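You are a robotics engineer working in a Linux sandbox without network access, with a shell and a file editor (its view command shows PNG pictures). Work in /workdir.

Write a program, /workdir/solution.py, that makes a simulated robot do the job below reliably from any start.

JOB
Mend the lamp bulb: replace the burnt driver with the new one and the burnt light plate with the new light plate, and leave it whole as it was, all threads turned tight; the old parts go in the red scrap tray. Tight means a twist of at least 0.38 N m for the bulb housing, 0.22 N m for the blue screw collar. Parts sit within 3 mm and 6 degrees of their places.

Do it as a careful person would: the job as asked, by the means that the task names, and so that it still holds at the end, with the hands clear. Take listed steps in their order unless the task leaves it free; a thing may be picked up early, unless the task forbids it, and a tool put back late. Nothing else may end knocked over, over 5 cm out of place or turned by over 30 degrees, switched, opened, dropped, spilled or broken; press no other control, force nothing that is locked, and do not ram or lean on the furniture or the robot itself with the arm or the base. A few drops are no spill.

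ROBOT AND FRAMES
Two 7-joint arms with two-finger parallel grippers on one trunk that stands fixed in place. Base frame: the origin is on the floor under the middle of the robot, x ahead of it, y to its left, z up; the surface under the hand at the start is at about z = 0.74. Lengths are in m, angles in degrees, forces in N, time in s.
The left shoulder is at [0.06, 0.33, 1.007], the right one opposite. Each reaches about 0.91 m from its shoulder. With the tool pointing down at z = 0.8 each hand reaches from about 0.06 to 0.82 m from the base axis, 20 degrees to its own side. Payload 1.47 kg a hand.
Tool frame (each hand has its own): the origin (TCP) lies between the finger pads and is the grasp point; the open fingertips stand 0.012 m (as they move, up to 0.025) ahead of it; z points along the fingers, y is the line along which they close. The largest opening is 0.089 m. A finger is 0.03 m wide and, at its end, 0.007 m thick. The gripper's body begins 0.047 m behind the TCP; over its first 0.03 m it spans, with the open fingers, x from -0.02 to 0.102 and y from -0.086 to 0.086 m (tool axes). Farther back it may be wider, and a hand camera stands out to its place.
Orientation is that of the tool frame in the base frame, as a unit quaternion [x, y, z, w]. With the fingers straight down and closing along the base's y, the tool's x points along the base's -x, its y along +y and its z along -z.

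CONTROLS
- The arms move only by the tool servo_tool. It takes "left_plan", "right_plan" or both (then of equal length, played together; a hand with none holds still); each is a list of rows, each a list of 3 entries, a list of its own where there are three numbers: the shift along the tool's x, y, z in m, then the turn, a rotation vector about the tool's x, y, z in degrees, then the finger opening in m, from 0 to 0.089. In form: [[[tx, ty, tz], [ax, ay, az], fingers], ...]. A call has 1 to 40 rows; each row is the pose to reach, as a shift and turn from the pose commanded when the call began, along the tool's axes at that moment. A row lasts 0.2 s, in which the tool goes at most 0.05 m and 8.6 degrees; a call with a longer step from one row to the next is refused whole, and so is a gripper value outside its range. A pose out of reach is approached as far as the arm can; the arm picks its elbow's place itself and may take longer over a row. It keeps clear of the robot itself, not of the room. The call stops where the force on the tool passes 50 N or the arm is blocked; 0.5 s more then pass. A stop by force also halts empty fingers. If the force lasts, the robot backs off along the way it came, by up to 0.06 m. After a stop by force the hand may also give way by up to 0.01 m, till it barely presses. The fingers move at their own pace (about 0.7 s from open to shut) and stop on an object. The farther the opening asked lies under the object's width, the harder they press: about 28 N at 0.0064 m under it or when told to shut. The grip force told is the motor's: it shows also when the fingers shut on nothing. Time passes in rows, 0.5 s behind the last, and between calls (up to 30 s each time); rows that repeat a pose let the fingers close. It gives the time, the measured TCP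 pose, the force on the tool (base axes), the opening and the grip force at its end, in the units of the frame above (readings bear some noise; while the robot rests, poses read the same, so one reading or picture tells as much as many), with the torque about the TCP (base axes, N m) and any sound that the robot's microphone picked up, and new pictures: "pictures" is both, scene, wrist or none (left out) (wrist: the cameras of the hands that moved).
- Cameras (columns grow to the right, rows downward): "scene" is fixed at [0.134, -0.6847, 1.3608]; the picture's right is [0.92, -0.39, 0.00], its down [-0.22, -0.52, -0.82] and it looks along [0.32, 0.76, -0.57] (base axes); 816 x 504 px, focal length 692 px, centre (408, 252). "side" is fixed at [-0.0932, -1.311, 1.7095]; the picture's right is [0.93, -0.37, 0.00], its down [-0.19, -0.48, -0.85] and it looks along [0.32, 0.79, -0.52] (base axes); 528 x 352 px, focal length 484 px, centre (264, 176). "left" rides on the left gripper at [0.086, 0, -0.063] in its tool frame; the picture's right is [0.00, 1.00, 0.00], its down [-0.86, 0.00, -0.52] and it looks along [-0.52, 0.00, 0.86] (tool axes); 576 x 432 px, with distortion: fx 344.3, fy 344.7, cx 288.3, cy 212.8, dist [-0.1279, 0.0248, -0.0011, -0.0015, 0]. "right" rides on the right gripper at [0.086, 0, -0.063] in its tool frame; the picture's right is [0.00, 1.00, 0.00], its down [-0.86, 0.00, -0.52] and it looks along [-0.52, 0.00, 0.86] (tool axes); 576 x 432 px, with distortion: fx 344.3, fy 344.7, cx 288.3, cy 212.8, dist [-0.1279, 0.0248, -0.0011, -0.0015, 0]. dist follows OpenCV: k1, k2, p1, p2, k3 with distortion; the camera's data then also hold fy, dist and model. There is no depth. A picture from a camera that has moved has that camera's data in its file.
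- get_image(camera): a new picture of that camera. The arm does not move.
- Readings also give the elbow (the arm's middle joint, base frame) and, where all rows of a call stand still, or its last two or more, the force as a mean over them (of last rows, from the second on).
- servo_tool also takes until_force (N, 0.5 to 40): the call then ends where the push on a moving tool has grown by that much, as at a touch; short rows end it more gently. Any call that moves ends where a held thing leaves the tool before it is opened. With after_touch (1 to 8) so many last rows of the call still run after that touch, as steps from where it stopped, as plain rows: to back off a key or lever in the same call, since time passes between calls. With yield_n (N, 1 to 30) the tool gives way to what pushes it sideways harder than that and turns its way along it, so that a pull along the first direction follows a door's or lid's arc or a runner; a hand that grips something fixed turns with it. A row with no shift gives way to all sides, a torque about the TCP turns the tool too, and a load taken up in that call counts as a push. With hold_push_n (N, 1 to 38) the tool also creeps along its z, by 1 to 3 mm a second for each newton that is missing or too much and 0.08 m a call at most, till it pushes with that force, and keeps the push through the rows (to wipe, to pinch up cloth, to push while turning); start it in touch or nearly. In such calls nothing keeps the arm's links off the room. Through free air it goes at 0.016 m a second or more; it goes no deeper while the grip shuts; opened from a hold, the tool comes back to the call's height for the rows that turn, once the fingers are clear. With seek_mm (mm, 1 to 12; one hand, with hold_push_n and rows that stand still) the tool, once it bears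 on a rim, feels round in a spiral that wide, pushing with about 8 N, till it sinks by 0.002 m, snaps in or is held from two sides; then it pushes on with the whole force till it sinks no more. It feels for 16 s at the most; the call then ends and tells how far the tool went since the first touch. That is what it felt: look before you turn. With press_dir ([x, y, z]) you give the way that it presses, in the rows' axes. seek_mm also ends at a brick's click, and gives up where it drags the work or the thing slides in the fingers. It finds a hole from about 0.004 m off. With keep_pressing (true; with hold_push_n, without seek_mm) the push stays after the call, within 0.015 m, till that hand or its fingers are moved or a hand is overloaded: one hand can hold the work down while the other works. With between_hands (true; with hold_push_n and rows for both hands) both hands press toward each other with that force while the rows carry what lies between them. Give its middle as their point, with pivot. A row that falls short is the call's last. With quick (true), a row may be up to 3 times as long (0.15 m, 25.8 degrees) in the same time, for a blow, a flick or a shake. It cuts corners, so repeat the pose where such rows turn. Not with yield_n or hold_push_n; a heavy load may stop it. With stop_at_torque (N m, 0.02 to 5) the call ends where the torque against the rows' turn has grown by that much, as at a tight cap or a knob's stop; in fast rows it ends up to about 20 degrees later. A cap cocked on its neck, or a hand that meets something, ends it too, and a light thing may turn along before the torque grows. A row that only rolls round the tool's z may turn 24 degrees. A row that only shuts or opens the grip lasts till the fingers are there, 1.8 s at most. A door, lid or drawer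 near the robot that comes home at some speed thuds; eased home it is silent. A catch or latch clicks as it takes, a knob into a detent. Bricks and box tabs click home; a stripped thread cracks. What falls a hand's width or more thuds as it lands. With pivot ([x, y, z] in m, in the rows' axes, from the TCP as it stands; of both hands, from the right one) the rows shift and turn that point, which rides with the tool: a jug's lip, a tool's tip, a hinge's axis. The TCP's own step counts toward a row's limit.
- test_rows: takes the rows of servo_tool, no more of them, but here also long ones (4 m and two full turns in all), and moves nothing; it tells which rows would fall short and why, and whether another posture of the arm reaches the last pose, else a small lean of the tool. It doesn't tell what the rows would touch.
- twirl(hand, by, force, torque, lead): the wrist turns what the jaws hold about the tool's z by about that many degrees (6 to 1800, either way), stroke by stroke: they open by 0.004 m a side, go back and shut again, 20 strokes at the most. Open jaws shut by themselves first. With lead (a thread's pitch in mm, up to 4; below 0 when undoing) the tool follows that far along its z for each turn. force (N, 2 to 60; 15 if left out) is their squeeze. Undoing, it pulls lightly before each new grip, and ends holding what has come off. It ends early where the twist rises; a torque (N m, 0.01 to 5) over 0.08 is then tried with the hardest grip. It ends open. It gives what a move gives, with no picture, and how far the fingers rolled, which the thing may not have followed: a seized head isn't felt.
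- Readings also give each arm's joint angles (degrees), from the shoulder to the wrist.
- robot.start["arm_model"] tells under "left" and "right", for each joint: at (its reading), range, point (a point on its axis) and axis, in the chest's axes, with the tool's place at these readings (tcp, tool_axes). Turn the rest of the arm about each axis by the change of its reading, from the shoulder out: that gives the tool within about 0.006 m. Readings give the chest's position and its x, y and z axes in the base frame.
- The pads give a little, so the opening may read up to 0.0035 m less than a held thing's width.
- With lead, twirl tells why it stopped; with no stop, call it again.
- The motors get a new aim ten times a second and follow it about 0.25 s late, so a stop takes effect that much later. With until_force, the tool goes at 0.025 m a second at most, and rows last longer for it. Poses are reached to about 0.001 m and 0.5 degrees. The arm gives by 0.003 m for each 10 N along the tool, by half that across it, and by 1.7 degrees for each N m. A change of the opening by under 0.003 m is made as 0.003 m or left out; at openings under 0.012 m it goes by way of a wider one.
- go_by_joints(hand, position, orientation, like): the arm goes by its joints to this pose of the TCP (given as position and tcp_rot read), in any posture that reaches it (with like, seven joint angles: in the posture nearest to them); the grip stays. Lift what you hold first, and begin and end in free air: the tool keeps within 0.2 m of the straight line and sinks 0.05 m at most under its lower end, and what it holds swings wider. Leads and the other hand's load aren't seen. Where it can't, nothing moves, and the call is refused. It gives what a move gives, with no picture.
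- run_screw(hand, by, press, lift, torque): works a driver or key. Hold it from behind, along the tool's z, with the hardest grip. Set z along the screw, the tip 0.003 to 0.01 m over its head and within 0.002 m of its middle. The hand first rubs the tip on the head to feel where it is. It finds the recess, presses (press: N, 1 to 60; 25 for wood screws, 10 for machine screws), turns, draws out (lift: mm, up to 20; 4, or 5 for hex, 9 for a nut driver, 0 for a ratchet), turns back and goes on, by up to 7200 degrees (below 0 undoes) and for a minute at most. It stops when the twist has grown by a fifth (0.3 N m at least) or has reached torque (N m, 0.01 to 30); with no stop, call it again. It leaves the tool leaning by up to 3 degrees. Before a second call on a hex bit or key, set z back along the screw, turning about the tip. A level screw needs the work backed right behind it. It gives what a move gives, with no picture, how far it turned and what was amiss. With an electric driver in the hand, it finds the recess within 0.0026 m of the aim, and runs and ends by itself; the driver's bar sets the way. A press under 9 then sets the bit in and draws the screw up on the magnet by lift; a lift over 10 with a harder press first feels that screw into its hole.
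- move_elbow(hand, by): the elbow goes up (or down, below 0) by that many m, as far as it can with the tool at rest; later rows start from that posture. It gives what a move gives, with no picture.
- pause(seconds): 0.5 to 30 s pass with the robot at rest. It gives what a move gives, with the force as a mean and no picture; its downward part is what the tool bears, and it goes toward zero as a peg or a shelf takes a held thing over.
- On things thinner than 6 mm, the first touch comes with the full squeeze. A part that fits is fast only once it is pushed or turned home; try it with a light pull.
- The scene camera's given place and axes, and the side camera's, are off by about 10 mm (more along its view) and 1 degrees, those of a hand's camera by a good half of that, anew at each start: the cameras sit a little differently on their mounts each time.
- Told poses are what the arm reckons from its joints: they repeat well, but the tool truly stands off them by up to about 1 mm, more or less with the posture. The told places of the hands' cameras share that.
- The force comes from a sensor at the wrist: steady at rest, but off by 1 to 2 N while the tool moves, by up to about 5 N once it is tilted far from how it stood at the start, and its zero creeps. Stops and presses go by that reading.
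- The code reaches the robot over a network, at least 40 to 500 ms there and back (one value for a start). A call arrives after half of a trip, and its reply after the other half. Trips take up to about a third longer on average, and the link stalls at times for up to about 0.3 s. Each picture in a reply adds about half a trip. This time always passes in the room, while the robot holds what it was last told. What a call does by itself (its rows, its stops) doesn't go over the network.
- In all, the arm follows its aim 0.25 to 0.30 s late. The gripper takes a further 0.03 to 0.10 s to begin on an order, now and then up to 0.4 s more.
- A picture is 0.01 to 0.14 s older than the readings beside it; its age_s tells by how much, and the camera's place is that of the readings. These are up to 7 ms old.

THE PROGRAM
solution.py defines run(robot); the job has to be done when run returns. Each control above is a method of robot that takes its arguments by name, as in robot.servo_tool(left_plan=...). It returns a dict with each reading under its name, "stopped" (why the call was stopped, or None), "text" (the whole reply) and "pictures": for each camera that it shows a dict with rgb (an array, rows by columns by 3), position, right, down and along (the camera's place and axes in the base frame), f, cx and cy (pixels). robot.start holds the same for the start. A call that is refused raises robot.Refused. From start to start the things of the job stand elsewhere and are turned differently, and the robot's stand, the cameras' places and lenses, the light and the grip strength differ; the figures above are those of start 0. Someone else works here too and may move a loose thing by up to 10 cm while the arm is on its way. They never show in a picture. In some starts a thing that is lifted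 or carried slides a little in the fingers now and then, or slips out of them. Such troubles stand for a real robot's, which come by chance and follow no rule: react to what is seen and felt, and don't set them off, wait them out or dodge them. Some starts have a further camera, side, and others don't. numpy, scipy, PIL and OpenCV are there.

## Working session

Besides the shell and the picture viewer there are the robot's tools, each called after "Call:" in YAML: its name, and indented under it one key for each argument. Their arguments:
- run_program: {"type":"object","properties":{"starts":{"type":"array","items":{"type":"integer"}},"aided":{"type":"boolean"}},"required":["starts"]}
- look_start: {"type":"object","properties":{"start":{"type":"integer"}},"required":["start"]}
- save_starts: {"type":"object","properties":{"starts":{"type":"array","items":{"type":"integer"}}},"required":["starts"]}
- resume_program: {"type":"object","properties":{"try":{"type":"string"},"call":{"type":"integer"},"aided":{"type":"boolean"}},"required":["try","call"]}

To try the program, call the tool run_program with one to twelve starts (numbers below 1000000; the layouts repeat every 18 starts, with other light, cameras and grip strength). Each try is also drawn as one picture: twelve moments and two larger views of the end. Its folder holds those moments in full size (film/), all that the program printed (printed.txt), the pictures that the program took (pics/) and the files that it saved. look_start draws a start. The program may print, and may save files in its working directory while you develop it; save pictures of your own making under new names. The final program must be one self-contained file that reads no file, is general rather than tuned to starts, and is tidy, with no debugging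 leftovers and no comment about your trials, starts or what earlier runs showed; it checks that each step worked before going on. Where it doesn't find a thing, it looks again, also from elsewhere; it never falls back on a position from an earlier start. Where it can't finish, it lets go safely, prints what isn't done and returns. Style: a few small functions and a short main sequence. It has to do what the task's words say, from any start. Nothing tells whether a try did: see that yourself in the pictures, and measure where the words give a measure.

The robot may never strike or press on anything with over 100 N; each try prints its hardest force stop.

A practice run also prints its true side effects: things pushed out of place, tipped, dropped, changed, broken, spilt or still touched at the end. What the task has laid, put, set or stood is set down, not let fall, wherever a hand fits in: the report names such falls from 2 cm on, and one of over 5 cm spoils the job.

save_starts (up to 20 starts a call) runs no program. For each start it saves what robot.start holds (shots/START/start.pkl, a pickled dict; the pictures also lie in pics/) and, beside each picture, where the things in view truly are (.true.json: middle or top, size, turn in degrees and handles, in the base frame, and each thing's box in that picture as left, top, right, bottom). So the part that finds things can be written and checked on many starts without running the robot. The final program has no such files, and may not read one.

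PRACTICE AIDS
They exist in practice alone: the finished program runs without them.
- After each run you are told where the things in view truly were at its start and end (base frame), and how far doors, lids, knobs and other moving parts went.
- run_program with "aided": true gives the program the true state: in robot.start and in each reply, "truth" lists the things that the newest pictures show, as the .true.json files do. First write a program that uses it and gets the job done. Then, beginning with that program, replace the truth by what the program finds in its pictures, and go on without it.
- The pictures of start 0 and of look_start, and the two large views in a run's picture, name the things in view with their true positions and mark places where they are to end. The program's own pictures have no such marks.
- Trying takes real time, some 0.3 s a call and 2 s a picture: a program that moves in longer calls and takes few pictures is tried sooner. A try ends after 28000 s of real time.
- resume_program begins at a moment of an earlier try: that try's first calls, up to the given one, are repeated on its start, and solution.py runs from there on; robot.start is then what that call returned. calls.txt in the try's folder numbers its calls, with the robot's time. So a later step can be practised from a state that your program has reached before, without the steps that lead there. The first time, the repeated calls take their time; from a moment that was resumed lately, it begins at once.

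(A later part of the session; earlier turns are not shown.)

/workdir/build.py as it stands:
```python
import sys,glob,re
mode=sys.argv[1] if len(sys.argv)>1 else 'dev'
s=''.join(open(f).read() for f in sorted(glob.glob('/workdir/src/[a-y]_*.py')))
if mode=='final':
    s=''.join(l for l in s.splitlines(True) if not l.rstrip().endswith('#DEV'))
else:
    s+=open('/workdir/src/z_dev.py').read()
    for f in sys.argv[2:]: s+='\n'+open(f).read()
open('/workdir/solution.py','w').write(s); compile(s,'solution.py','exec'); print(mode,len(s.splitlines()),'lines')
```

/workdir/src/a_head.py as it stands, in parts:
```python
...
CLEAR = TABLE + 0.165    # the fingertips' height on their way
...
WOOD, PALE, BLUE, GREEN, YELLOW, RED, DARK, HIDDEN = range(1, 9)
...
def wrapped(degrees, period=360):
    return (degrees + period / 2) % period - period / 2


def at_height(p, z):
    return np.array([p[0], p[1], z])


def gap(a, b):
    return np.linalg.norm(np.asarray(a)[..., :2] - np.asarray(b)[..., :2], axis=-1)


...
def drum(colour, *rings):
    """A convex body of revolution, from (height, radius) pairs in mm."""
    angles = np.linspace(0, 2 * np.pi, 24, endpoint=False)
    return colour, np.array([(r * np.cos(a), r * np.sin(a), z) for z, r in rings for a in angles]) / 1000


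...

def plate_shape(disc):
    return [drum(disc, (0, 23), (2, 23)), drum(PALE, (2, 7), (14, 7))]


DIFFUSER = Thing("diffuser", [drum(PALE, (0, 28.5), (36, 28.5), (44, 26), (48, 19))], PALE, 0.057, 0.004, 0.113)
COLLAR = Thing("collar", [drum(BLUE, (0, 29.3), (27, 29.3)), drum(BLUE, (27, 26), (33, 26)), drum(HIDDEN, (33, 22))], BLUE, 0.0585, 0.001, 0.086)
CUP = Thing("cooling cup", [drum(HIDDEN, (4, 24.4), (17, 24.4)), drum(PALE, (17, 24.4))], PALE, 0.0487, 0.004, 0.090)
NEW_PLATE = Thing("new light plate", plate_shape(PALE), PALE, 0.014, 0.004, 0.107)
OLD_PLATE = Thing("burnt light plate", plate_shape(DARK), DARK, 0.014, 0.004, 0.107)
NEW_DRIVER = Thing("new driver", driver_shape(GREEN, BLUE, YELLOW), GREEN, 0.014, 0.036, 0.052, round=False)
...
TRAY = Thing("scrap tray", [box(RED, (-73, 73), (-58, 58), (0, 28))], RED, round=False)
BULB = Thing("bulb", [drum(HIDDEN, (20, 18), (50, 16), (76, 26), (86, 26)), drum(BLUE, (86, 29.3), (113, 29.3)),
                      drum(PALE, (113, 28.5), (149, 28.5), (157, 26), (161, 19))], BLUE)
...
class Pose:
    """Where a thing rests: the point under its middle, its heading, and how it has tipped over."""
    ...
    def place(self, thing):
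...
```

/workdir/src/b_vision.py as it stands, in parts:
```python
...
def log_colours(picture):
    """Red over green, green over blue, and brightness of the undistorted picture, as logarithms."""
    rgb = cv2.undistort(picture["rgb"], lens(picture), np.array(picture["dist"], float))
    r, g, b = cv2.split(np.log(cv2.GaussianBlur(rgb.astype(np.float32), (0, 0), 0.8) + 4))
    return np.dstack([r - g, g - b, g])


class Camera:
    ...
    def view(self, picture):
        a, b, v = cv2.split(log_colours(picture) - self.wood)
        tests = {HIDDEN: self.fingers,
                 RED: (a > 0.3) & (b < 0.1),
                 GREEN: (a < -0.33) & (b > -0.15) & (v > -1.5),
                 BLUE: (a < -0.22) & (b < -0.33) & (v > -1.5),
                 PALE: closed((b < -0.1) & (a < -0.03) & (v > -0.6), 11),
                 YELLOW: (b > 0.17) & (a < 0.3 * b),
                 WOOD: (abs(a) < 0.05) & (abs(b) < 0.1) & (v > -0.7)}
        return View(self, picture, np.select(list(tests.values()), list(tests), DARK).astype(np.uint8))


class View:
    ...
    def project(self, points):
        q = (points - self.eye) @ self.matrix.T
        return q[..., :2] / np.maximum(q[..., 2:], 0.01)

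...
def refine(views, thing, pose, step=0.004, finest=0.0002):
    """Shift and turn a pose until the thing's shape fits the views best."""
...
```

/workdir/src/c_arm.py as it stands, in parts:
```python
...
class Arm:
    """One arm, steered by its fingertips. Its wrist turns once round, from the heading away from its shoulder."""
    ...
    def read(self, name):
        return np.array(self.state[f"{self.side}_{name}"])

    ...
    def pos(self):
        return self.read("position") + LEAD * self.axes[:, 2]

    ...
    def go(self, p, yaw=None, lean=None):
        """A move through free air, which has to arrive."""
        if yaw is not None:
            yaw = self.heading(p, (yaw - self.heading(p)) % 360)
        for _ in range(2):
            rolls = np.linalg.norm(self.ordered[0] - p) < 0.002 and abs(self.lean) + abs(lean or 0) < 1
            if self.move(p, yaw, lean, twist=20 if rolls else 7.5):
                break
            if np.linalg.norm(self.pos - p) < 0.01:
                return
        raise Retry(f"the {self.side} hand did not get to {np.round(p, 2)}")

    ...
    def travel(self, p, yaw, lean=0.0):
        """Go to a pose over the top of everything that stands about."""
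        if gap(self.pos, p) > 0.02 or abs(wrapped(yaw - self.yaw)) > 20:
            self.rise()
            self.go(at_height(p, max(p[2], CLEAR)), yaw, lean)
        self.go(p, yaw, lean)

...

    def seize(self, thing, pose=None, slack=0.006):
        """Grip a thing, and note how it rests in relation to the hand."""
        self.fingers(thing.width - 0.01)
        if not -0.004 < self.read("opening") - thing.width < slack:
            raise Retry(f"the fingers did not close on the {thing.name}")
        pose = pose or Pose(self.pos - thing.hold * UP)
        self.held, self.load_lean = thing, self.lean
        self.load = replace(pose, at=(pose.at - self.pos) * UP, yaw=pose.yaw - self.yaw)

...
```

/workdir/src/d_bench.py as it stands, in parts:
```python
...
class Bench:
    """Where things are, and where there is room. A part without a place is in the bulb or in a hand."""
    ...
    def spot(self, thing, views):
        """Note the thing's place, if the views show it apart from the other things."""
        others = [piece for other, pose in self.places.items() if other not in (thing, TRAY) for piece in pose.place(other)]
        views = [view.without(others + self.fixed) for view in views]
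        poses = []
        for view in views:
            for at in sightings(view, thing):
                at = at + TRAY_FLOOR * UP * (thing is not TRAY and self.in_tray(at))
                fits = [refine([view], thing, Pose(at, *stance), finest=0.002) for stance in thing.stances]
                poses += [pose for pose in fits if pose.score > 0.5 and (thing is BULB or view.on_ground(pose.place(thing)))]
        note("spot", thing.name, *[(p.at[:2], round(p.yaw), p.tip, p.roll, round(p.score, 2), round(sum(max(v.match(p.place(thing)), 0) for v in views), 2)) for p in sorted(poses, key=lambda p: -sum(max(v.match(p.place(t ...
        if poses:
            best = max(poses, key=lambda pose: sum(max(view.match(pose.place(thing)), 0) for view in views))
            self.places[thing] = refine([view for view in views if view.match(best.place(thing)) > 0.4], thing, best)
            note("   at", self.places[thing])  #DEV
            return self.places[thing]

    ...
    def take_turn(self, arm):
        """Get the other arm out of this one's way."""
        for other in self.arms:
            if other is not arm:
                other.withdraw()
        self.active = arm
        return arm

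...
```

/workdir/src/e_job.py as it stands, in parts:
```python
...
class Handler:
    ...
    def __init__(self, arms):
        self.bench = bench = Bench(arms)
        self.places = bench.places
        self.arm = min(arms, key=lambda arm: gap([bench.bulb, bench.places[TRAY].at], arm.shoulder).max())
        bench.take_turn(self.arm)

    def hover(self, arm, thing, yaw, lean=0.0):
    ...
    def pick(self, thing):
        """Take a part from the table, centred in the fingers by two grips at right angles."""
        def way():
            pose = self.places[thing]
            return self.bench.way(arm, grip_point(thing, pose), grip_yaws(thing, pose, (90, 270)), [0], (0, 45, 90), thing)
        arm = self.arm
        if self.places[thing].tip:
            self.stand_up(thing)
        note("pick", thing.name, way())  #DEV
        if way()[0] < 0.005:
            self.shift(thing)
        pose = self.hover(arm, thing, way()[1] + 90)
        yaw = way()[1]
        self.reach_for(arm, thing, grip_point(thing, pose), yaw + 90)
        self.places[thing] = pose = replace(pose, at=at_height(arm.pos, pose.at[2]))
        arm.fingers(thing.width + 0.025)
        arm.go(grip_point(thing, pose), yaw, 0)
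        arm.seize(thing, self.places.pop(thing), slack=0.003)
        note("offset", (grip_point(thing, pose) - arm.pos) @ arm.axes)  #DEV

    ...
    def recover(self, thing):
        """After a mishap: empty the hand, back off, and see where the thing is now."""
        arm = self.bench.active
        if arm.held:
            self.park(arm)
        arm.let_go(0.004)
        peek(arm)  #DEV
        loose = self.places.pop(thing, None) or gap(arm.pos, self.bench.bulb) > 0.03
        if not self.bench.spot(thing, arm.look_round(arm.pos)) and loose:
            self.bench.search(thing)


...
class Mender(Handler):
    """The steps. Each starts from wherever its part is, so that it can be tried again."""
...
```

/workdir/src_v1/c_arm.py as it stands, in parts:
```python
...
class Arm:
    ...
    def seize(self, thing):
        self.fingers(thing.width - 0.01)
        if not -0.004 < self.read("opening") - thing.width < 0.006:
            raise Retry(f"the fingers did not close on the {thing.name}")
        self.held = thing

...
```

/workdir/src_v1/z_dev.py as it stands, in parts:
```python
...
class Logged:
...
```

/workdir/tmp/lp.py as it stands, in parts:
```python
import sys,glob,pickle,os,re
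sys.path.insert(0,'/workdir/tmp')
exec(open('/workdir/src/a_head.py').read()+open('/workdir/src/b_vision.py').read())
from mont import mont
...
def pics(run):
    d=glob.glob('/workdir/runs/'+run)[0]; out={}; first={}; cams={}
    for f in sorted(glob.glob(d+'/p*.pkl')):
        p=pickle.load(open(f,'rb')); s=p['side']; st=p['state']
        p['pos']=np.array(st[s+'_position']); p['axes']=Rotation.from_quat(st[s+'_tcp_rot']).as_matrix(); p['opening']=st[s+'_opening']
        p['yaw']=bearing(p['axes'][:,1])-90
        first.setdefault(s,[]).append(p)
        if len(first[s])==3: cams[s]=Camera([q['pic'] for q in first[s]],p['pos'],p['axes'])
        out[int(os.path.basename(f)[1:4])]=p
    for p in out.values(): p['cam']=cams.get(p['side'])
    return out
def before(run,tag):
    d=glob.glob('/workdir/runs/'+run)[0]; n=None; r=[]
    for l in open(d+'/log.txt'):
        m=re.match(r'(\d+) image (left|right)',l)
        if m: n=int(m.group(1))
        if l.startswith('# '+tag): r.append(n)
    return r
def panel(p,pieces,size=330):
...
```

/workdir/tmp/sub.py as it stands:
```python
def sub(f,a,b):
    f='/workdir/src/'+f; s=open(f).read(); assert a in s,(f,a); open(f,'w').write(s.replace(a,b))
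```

```bash
cd /workdir && python3 - <<'E'
import sys; sys.path.insert(0,'/workdir/tmp')
from sub import sub
sub('c_arm.py','''        for _ in range(2):
            rolls''','''        for _ in range(3):
            rolls''')
sub('c_arm.py','np.linalg.norm(self.pos - p) < 0.01:','np.linalg.norm(self.pos - p) < 0.015:')
sub('c_arm.py','''            self.go(at_height(p, max(p[2], CLEAR)), yaw, lean)
''','''            if p[2] < CLEAR:
                self.go(at_height(p, CLEAR), yaw, lean)
''')
sub('c_arm.py','def seize(self, thing, pose=None, slack=0.006):','def seize(self, thing, pose=None):')
sub('c_arm.py','thing.width < slack:','thing.width < 0.006:')
sub('d_bench.py','        self.active = arm\n','')
sub('e_job.py','arm = self.bench.active','arm = min(self.bench.arms, key=lambda arm: (not arm.held, arm.pos[2]))')
sub('e_job.py','''        self.places[thing] = pose = replace(''','''        pose = replace(''')
sub('e_job.py','arm.seize(thing, self.places.pop(thing), slack=0.003)','arm.seize(thing, pose)')
sub('e_job.py','        bench.take_turn(self.arm)\n','')
E
cat > tmp/x_drop.py <<'E'
import random as _random
_arms = []
_init = Arm.__init__
def _new_init(self, robot, side):
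    _init(self, robot, side); _arms.append(self)
Arm.__init__ = _new_init
_rng = _random.Random()
_plan = {"left": None}
_persist = Mender.persist
P = {"new driver": 1.0, "burnt driver": 0.6}
def persist(self, step, thing):
    _plan["left"] = _rng.uniform(0.03, 0.33) if step.__name__ != "feel_axis" and _rng.random() < P.get(thing.name, 0.35) else None
    _persist(self, step, thing)
Mender.persist = persist
_getattr = Logged.__getattr__
def getattr_(self, name):
    call = _getattr(self, name)
    if name != "servo_tool": return call
    def wrapped_call(**kw):
        arm = next(a for a in _arms if a.side + "_plan" in kw)
        rows = kw[arm.side + "_plan"]
        if arm.held and _plan["left"] is not None and len(kw) == 1:
            last = np.zeros(3)
            for k, row in enumerate(rows):
                d = np.linalg.norm(np.array(row[0]) - last); last = np.array(row[0])
                if d > 0.004: _plan["left"] -= d
                if _plan["left"] < 0:
                    _plan["left"] = None
                    kw[arm.side + "_plan"] = rows[:k + 1] + [[r[0], r[1], min(arm.held.width + 0.02, 0.089)] for r in (rows + rows[-1:] * 2)[k + 1:k + 3]]
                    reply = call(**kw)
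                    note("DROP", arm.held.name, np.array(reply[arm.side + "_position"]))
                    reply = dict(reply); reply["stopped"] = "the held thing left the tool"
                    return reply
        return call(**kw)
    return wrapped_call
Logged.__getattr__ = getattr_
E
python3 build.py dev tmp/x_drop.py
cat > tmp/t_spot.py <<'E'
import sys,time
exec(open('/workdir/tmp/lp.py').read().replace("p['pos']=np.array(st[s+'_position']); p['axes']=Rotation.from_quat(st[s+'_tcp_rot']).as_matrix();","p['axes']=Rotation.from_quat(st[s+'_tcp_rot']).as_matrix(); p['pos']=np.array(st[s+'_position'])+.025*p['axes'][:,2];"))
exec(open('/workdir/src/c_arm.py').read()+open('/workdir/src/d_bench.py').read())
np.set_printoptions(precision=4,suppress=True,linewidth=200)
def note(*a): print('  ',*a)
def bench(places={}):
    b=Bench.__new__(Bench); b.places=dict(places); b.fixed=[]; return b
def V(P,ks): return [P[k]['cam'].view(P[k]['pic']) for k in ks]
def T(P,k,name): return [(t['centre'],t['yaw'],t['tilt']) for t in P[k]['truth'] if t['name']==name]
E
sed -i "s/p\['pos'\]=np.array(st\[s+'_position'\]); p\['axes'\]=Rotation.from_quat(st\[s+'_tcp_rot'\]).as_matrix();/p['axes']=Rotation.from_quat(st[s+'_tcp_rot']).as_matrix(); p['pos']=np.array(st[s+'_position'])+.025*p['axes'][:,2];/" tmp/lp.py
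python3 - <<'E' 2>&1 | sed 's/np.float64//g; s/array//g' | cut -c1-300
exec(open('/workdir/tmp/t_spot.py').read())
P=pics('017_start5'); print(list(P))
for ks in ([147,158],[147,152],[168,182],list(P)[:6]):
    t=time.time(); bench().spot(NEW_DRIVER,V(P,ks)); print(ks,T(P,ks[0],'new driver'),time.time()-t)
P=pics('017_start4'); 
for ks in ([163],[152]):
    t=time.time(); bench().spot(NEW_DRIVER,V(P,ks)); print(ks,T(P,ks[0],'new driver'),time.time()-t)
for s in (3,8,9,10,13):
    P=pics('017_start%d'%s); k=before('017_start%d'%s,'set down burnt driver')[0]
    b=bench(); b.spot(TRAY,V(P,[k])); b.spot(OLD_PLATE,V(P,[k])); print(s,T(P,k,'burnt light plate'))
E
```

```text
dev 951 lines
[11, 13, 15, 22, 24, 26, 33, 42, 93, 108, 123, 138, 147, 148, 152, 158, 159, 163, 168, 174, 178, 182, 183, 187, 193, 194, 198]
   spot new driver (([ 0.3899, -0.2349]), 381, 90, 0, (0.91), (1.65)) (([ 0.3958, -0.2327]), 18, 90, 0, (0.74), (1.58)) (([ 0.3958, -0.2327]), 18, 90, 0, (0.74), (1.58))
      at Pose(at=([ 0.3902, -0.2347,  0.74  ]), yaw=378.75, tip=90, roll=0, score=(0.8638908388908388))
[147, 158] [([0.389, -0.235, 0.747], -71.0, 90)] 1.2833795547485352
   spot new driver (([ 0.3905, -0.2345]), 18, 90, 0, (0.97), (1.92)) (([ 0.3905, -0.2345]), 18, 90, 0, (0.97), (1.92)) (([ 0.3899, -0.2349]), 381, 90, 0, (0.91), (1.81))
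      at Pose(at=([ 0.3905, -0.2348,  0.74  ]), yaw=18.0, tip=90, roll=0, score=(0.963143652264068))
[147, 152] [([0.389, -0.235, 0.747], -71.0, 90)] 1.122866153717041
   spot new driver (([ 0.3885, -0.2338]), 195, 90, 0, (0.77), (1.55)) (([ 0.3985, -0.2318]), 381, 0, 0, (0.79), (1.55)) (([ 0.3916, -0.2337]), 18, 90, 0, (0.78), (1.55))
      at Pose(at=([ 0.3885, -0.2348,  0.74  ]), yaw=198.75, tip=90, roll=0, score=(0.8600069766007423))
[168, 182] [([0.389, -0.235, 0.747], -71.0, 90)] 1.221005916595459
   spot new driver (([ 0.3845, -0.2387]), 18, 90, 0, (0.89), (2.31)) (([ 0.3845, -0.2387]), 21, 90, 0, (0.87), (2.28)) (([ 0.3845, -0.2387]), 381, 90, 0, (0.87), (2.28))
      at Pose(at=([ 0.387 , -0.2387,  0.74  ]), yaw=18.0, tip=90, roll=0, score=(0.7916718786725062))
[11, 13, 15, 22, 24, 26] [([0.389, -0.235, 0.747], -71.0, 90)] 1.8408169746398926
   spot new driver (([ 0.6709, -0.2018]), 183, 90, 270, (0.67), (0.67)) (([ 0.6709, -0.2018]), 180, 90, 270, (0.66), (0.66)) (([ 0.6709, -0.1998]), 183, 90, 180, (0.51), (0.51))
      at Pose(at=([ 0.6704, -0.202 ,  0.74  ]), yaw=182.25, tip=90, roll=270, score=(0.6988457502623295))
[163] [([0.671, -0.202, 0.749], 2.0, 90)] 0.514803409576416
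   spot new driver (([ 0.6359, -0.2105]), 135, 0, 0, (0.68), (0.68)) (([ 0.6359, -0.2085]), 144, 0, 0, (0.66), (0.66)) (([ 0.6359, -0.2085]), 126, 0, 0, (0.65), (0.65))
      at Pose(at=([ 0.6359, -0.2095,  0.74  ]), yaw=134.25, tip=0, roll=0, score=(0.7062768240343348))
[152] [([0.637, -0.21, 0.765], 44.0, 0)] 0.601982831954956
   spot scrap tray (([0.4918, 0.2348]), 75, 0, 0, (0.85), (0.85)) (([0.4918, 0.2348]), 255, 0, 0, (0.85), (0.85)) (([0.4918, 0.2348]), 78, 0, 0, (0.85), (0.85))
      at Pose(at=([0.4928, 0.2343, 0.74  ]), yaw=76.5, tip=0, roll=0, score=(0.8617178728182097))
   spot burnt light plate
3 [([0.484, 0.204, 0.751], -45.0, 0)]
   spot scrap tray (([0.6095, 0.2276]), 69, 0, 0, (0.86), (0.86)) (([0.6095, 0.2276]), 69, 0, 0, (0.86), (0.86)) (([0.6095, 0.2276]), 249, 0, 0, (0.86), (0.86))
      at Pose(at=([0.6097, 0.2269, 0.74  ]), yaw=68.25, tip=0, roll=0, score=(0.86827737187772))
   spot burnt light plate (([0.6029, 0.2002]), 0, 0, 0, (0.55), (0.55))
      at Pose(at=([0.6029, 0.2007, 0.744 ]), yaw=0.0, tip=0, roll=0, score=(0.567646203084085))
8 [([0.605, 0.2, 0.751], -43.0, 0)]
   spot scrap tray (([0.5212, 0.1516]), 66, 0, 0, (0.87), (0.87)) (([0.5212, 0.1516]), 246, 0, 0, (0.87), (0.87)) (([0.5212, 0.1516]), 63, 0, 0, (0.86), (0.86))
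      at Pose(at=([0.5212, 0.1516, 0.74  ]), yaw=65.25, tip=0, roll=0, score=(0.8706644965764957))
   spot burnt light plate (([0.5105, 0.1225]), 0, 0, 0, (0.57), (0.57))
      at Pose(at=([0.5103, 0.1233, 0.744 ]), yaw=0.0, tip=0, roll=0, score=(0.593252705283259))
9 [([0.511, 0.123, 0.751], -60.0, 0)]
   spot scrap tray (([0.4742, 0.1488]), -60, 0, 0, (0.85), (0.85)) (([0.4742, 0.1488]), 120, 0, 0, (0.85), (0.85)) (([0.4742, 0.1488]), 120, 0, 0, (0.85), (0.85))
      at Pose(at=([0.4747, 0.1481, 0.74  ]), yaw=-60.0, tip=0, roll=0, score=(0.8524306788851791))
   spot burnt light plate
10 [([0.493, 0.121, 0.751], -60.0, 0)]
   spot scrap tray (([0.5906, 0.2531]), 81, 0, 0, (0.86), (0.86)) (([0.5906, 0.2531]), 81, 0, 0, (0.86), (0.86)) (([0.5906, 0.2531]), 261, 0, 0, (0.86), (0.86))
      at Pose(at=([0.5913, 0.2516, 0.74  ]), yaw=82.5, tip=0, roll=0, score=(0.8694928639927794))
   spot burnt light plate
13 [([0.59, 0.219, 0.751], -45.0, 0)]
```

```bash
cd /workdir && python3 - <<'E' 2>&1 | cut -c1-300
exec(open('/workdir/tmp/t_spot.py').read())
ims=[]
for s in (3,8,9,10,13,11):
    P=pics('017_start%d'%s); k=before('017_start%d'%s,'set down burnt driver')[0]
    c=T(P,k,'burnt light plate')[0][0]
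    ims+=panel(P[k],Pose(np.array([c[0],c[1],.744])).place(OLD_PLATE),260)
cv2.imwrite('tmp/a.png',np.vstack([np.hstack(ims[i:i+4]) for i in (0,4,8)]))
E
```

```text
(no output)
```

View /workdir/tmp/a.png

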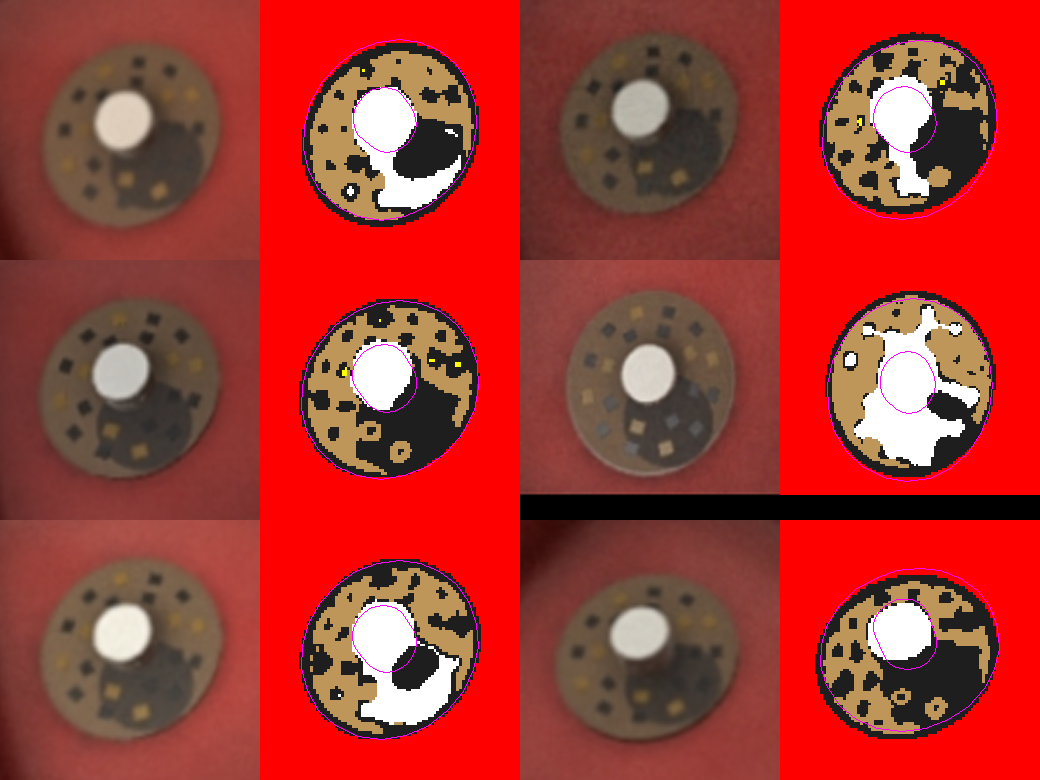

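```bash
cd /workdir && python3 - <<'E' 2>&1 | cut -c1-300
exec(open('/workdir/tmp/t_spot.py').read())
ims=[]
for s in (3,6,7,8,9,10,11,12,13,14):
    P=pics('017_start%d'%s); k=before('017_start%d'%s,'set down burnt driver')[0]
    c=T(P,k,'burnt light plate')[0][0]; p=P[k]; L=log_colours(p['pic'])-p['cam'].wood; v=p['cam'].view(p['pic'])
    def region(pieces,col):
        m=np.zeros(v.colours.shape,np.uint8)
        for cc,q in pieces: cv2.fillConvexPoly(m,cv2.convexHull(v.project(q).astype(np.int32)),cc)
        return cv2.erode((m==col).astype(np.uint8),np.ones((3,3)))>0
    pcs=Pose(np.array([c[0],c[1],.744])).place(OLD_PLATE)
    pc=lambda m:np.percentile(L[...,2][m],[5,50,95]).round(2)
    w=v.colours==WOOD
    out=[s,'disc',pc(region(pcs,DARK)),'knob',pc(region(pcs,PALE)),'wood',pc(w)]
    for name,th in(('cooling cup',CUP),('white diffuser',DIFFUSER),('new light plate',NEW_PLATE)):
        for kk in P:
            t=T(P,kk,name)
            if t and t[0][0][2]<.77 and gap(P[kk]['pos'],t[0][0])<.02 and P[kk]['pos'][2]<.82:
                p=P[kk]; L=log_colours(p['pic'])-p['cam'].wood; v=p['cam'].view(p['pic'])
                out+=[name[:5],pc(region(Pose(at_height(t[0][0],.74)).place(th),PALE)),pc(v.colours==WOOD)]; break
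    print(*out)
    p=P[k]; L=log_colours(p['pic'])-p['cam'].wood
    ims.append(cv2.resize(np.clip(128+L[...,2]*128,0,255).astype(np.uint8),None,fx=.5,fy=.5))
cv2.imwrite('tmp/a.png',np.vstack([np.hstack(ims[i:i+4]) for i in (0,4)]))
E
```

```text
3 disc [-0.68 -0.35 -0.24] knob [-0.31  0.56  0.57] wood [-0.32 -0.06  0.09] cooli [0.14 0.31 0.41] [-0.45 -0.04  0.08] white [0.11 0.54 0.68] [-0.1   0.12  0.25] new l [-0.26  0.09  0.27] [-0.53 -0.07  0.06]
6 disc [-0.65 -0.35 -0.14] knob [-0.81  0.51  0.52] wood [-0.43 -0.23 -0.09] cooli [0.28 0.45 0.55] [-0.35 -0.12  0.05] white [-0.07  0.35  0.49] [-0.39 -0.08  0.11] new l [0.06 0.32 0.45] [-0.31  0.    0.15]
7 disc [-0.83 -0.43 -0.28] knob [-0.94  0.31  0.55] wood [-0.48 -0.19  0.11] cooli [0.15 0.34 0.42] [-0.36 -0.05  0.17] new l [-0.04  0.31  0.42] [-0.45 -0.11  0.12]
8 disc [-0.78 -0.44 -0.3 ] knob [-0.87  0.48  0.52] wood [-0.37 -0.13  0.  ] cooli [0.03 0.29 0.33] [-0.35 -0.08  0.09] white [-0.12  0.39  0.52] [-0.32 -0.08  0.12] new l [0.07 0.3  0.4 ] [-0.3  -0.13 -0.01]
9 disc [-0.83 -0.45 -0.32] knob [-0.9   0.48  0.5 ] wood [-0.46 -0.19  0.04] cooli [0.07 0.19 0.32] [-0.41 -0.11  0.08] white [-0.04  0.37  0.53] [-0.29 -0.07  0.12] new l [0.09 0.39 0.52] [-0.29 -0.04  0.12]
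10 disc [-0.69 -0.36 -0.18] knob [-0.7   0.53  0.55] wood [-0.36 -0.1   0.06] cooli [-0.03  0.12  0.19] [-0.43 -0.03  0.1 ] white [-0.06  0.45  0.57] [-0.2  -0.03  0.09] new l [0.05 0.41 0.5 ] [-0.13  0.05  0.16]
11 disc [-0.92 -0.48 -0.35] knob [-0.87  0.41  0.47] wood [-0.5  -0.27  0.  ] cooli [0.2  0.35 0.44] [-0.41 -0.15  0.02] white [-0.24  0.26  0.41] [-0.36 -0.15  0.05] new l [-0.01  0.38  0.47] [-0.27 -0.07  0.07]
12 disc [-0.66 -0.31 -0.19] knob [-0.3   0.63  0.64] wood [-0.29 -0.03  0.12] cooli [0.28 0.4  0.49] [-0.23  0.    0.1 ] white [-0.07  0.35  0.54] [-0.21  0.01  0.15] new l [0.22 0.56 0.69] [-0.1   0.1   0.21]
13 disc [-0.65 -0.32 -0.22] knob [-0.74  0.58  0.59] wood [-0.32 -0.04  0.08] cooli [0.3  0.48 0.61] [-0.34 -0.12  0.03] white [-0.3   0.26  0.47] [-0.4  -0.13  0.16] new l [-0.11  0.19  0.46] [-0.3  -0.03  0.06]
14 disc [-0.86 -0.5  -0.37] knob [-1.    0.32  0.48] wood [-0.46 -0.2   0.05] cooli [0.05 0.15 0.23] [-0.32 -0.06  0.04] white [-0.29  0.17  0.31] [-0.45 -0.23 -0.04] new l [0.08 0.28 0.41] [-0.42 -0.16 -0.02]
```

```bash
cd /workdir && python3 - <<'E'
import sys; sys.path.insert(0,'/workdir/tmp')
from sub import sub
sub('b_vision.py','(v > -0.6), 11)','(v > -0.35), 11)')
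sub('a_head.py','''def plate_shape(disc):
    return [drum(disc, (0, 23), (2, 23)), drum(PALE, (2, 7), (14, 7))]
''','''def plate_shape(colour):
    return [drum(colour, (0, 23), (2, 23)), drum(colour, (2, 7), (14, 7)), drum(PALE, (14, 7))]
''')
sub('a_head.py','plate_shape(DARK), DARK,','plate_shape(HIDDEN), PALE,')
E
cat > tmp/t_all.py <<'E'
exec(open('/workdir/tmp/t_spot.py').read())
from multiprocessing import Pool
NAMES={'cooling cup':CUP,'white diffuser':DIFFUSER,'new light plate':NEW_PLATE,'blue screw collar':COLLAR,'new driver':NEW_DRIVER}
def note(*a): pass
def one(run):
    P=pics(run); ks=list(P)[:6]; views=V(P,ks); b=bench(); out=[run]
    tr={}
    for k in ks:
        for t in P[k]['truth']: tr[t['name']]=t
    for th,n in ((BULB,'bulb housing'),(TRAY,'red scrap tray'),(NEW_DRIVER,'new driver'),(NEW_PLATE,'new light plate')):
        p=b.spot(th,views); out.append('%s %s'%(th.name[:5], p and '%.1f/%.2f'%(1000*gap(p.at,tr[n]['centre']),p.score)+(' y%d t%d'%(wrapped(p.yaw-tr[n]['yaw']),p.tip) if th is NEW_DRIVER else '')))
    for n,th in NAMES.items():
        for k in P:
            t=T(P,k,n)
            if t and t[0][0][2]<.77 and gap(P[k]['pos'],t[0][0])<.02 and P[k]['pos'][2]<.82 and th.round:
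                v=V(P,[k]); p=refine(v,th,Pose(at_height(t[0][0],.74))); out.append('%s %.1f/%.2f'%(n[:5],1000*gap(p.at,t[0][0]),p.score)); break
    k=before(run,'set down burnt driver')
    if k:
        k=k[0]; b.spot(TRAY,V(P,[k])); p=b.spot(OLD_PLATE,V(P,[k])); out.append('old %s'%(p and '%.1f/%.2f'%(1000*gap(p.at,T(P,k,'burnt light plate')[0][0]),p.score)))
    return ' | '.join(out)
if __name__=='__main__':
    for r in Pool(6).map(one,['017_start%d'%s for s in range(3,15)]): print(r)
E
python3 tmp/t_all.py
```

```text
multiprocessing.pool.RemoteTraceback: 
"""
Traceback (most recent call last):
  File "/workdir/tmp/t_all.py", line 11, in one
    p=b.spot(th,views); out.append('%s %s'%(th.name[:5], p and '%.1f/%.2f'%(1000*gap(p.at,tr[n]['centre']),p.score)+(' y%d t%d'%(wrapped(p.yaw-tr[n]['yaw']),p.tip) if th is NEW_DRIVER else '')))
                                                                                          ~~^^^
KeyError: 'red scrap tray'
"""

The above exception was the direct cause of the following exception:

Traceback (most recent call last):
  File "/workdir/tmp/t_all.py", line 22, in <module>
    for r in Pool(6).map(one,['017_start%d'%s for s in range(3,15)]): print(r)
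             ~~~~~~~~~~~^^^^^^^^^^^^^^^^^^^^^^^^^^^^^^^^^^^^^^^^^^^^
KeyError: 'red scrap tray'
```

```bash
cd /workdir && sed -i "s/    for k in ks:\$/    for k in list(P)[::-1]:/" tmp/t_all.py && python3 tmp/t_all.py 2>&1 | tail -20; nproc
```

```text
017_start3 | bulb 0.6/0.80 | scrap 2.2/0.94 | new d 1.4/0.61 y83 t0 | new l 2.8/0.82 | cooli 0.8/0.99 | white 1.1/0.97 | new l 1.1/0.94 | blue  0.3/0.86 | old 1.2/1.00
017_start4 | bulb 2.7/0.78 | scrap 2.6/0.95 | new d 2.9/0.71 y83 t0 | new l 5.6/0.63 | old 1.6/1.00
017_start5 | bulb 2.5/0.76 | scrap 2.7/0.94 | new d 4.3/0.79 y89 t90 | new l 2.2/0.74 | old 2.2/1.00
017_start6 | bulb 4.1/0.82 | scrap 5.8/0.87 | new d 5.1/0.51 y95 t0 | new l 4.7/0.83 | cooli 1.5/0.98 | white 1.3/0.97 | new l 0.0/0.92 | blue  2.0/0.86 | old 1.7/1.00
017_start7 | bulb 2.4/0.70 | scrap 4.0/0.85 | new d 1.8/0.58 y94 t0 | new l 1.1/0.77 | cooli 0.8/0.99 | new l 0.0/0.93 | old 1.2/1.00
017_start8 | bulb 2.4/0.75 | scrap 4.2/0.96 | new d 4.4/0.71 y86 t0 | new l 4.9/0.82 | cooli 3.0/0.98 | white 2.0/0.97 | new l 0.9/0.92 | blue  2.9/0.86 | old 1.9/1.00
017_start9 | bulb 1.8/0.72 | scrap 2.6/0.85 | new d 2.5/0.77 y94 t0 | new l 2.7/0.82 | cooli 1.0/0.99 | white 0.8/0.97 | new l 0.5/0.93 | blue  1.3/0.76 | old 0.9/0.99
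017_start10 | bulb 1.2/0.82 | scrap 2.3/0.86 | new d 2.5/0.71 y90 t0 | new l 3.2/0.82 | cooli 1.8/0.99 | white 0.8/0.96 | new l 0.6/0.94 | blue  2.5/0.78 | old 2.0/1.00
017_start11 | bulb 3.8/0.72 | scrap 2.5/0.90 | new d 4.0/0.69 y90 t0 | new l 3.6/0.88 | cooli 1.0/0.99 | white 1.0/0.94 | new l 1.3/0.94 | blue  0.8/0.82 | old 2.3/1.00
017_start12 | bulb 1.3/0.71 | scrap 1.6/0.92 | new d 6.5/0.54 y51 t0 | new l 1.2/0.77 | cooli 1.8/0.98 | white 0.4/0.96 | new l 1.0/0.92 | blue  0.7/0.88 | old 0.8/1.00
017_start13 | bulb 2.8/0.69 | scrap 3.5/0.93 | new d 2.6/0.64 y81 t0 | new l 1.6/0.72 | cooli 1.8/0.98 | white 1.4/0.93 | new l 0.6/0.91 | blue  0.9/0.75 | old 0.7/1.00
017_start14 | bulb 1.7/0.79 | scrap 2.0/0.94 | new d 1.8/0.78 y88 t0 | new l 2.5/0.83 | cooli 1.2/0.99 | white 0.7/0.95 | new l 0.5/0.92 | blue  3.2/0.74 | old 1.2/1.00
2
```

```bash
cd /workdir && sed -i 's/pose.score > 0.5 and/pose.score > 0.45 and/' src/d_bench.py && python3 build.py dev tmp/x_drop.py
```

```text
dev 951 lines
```

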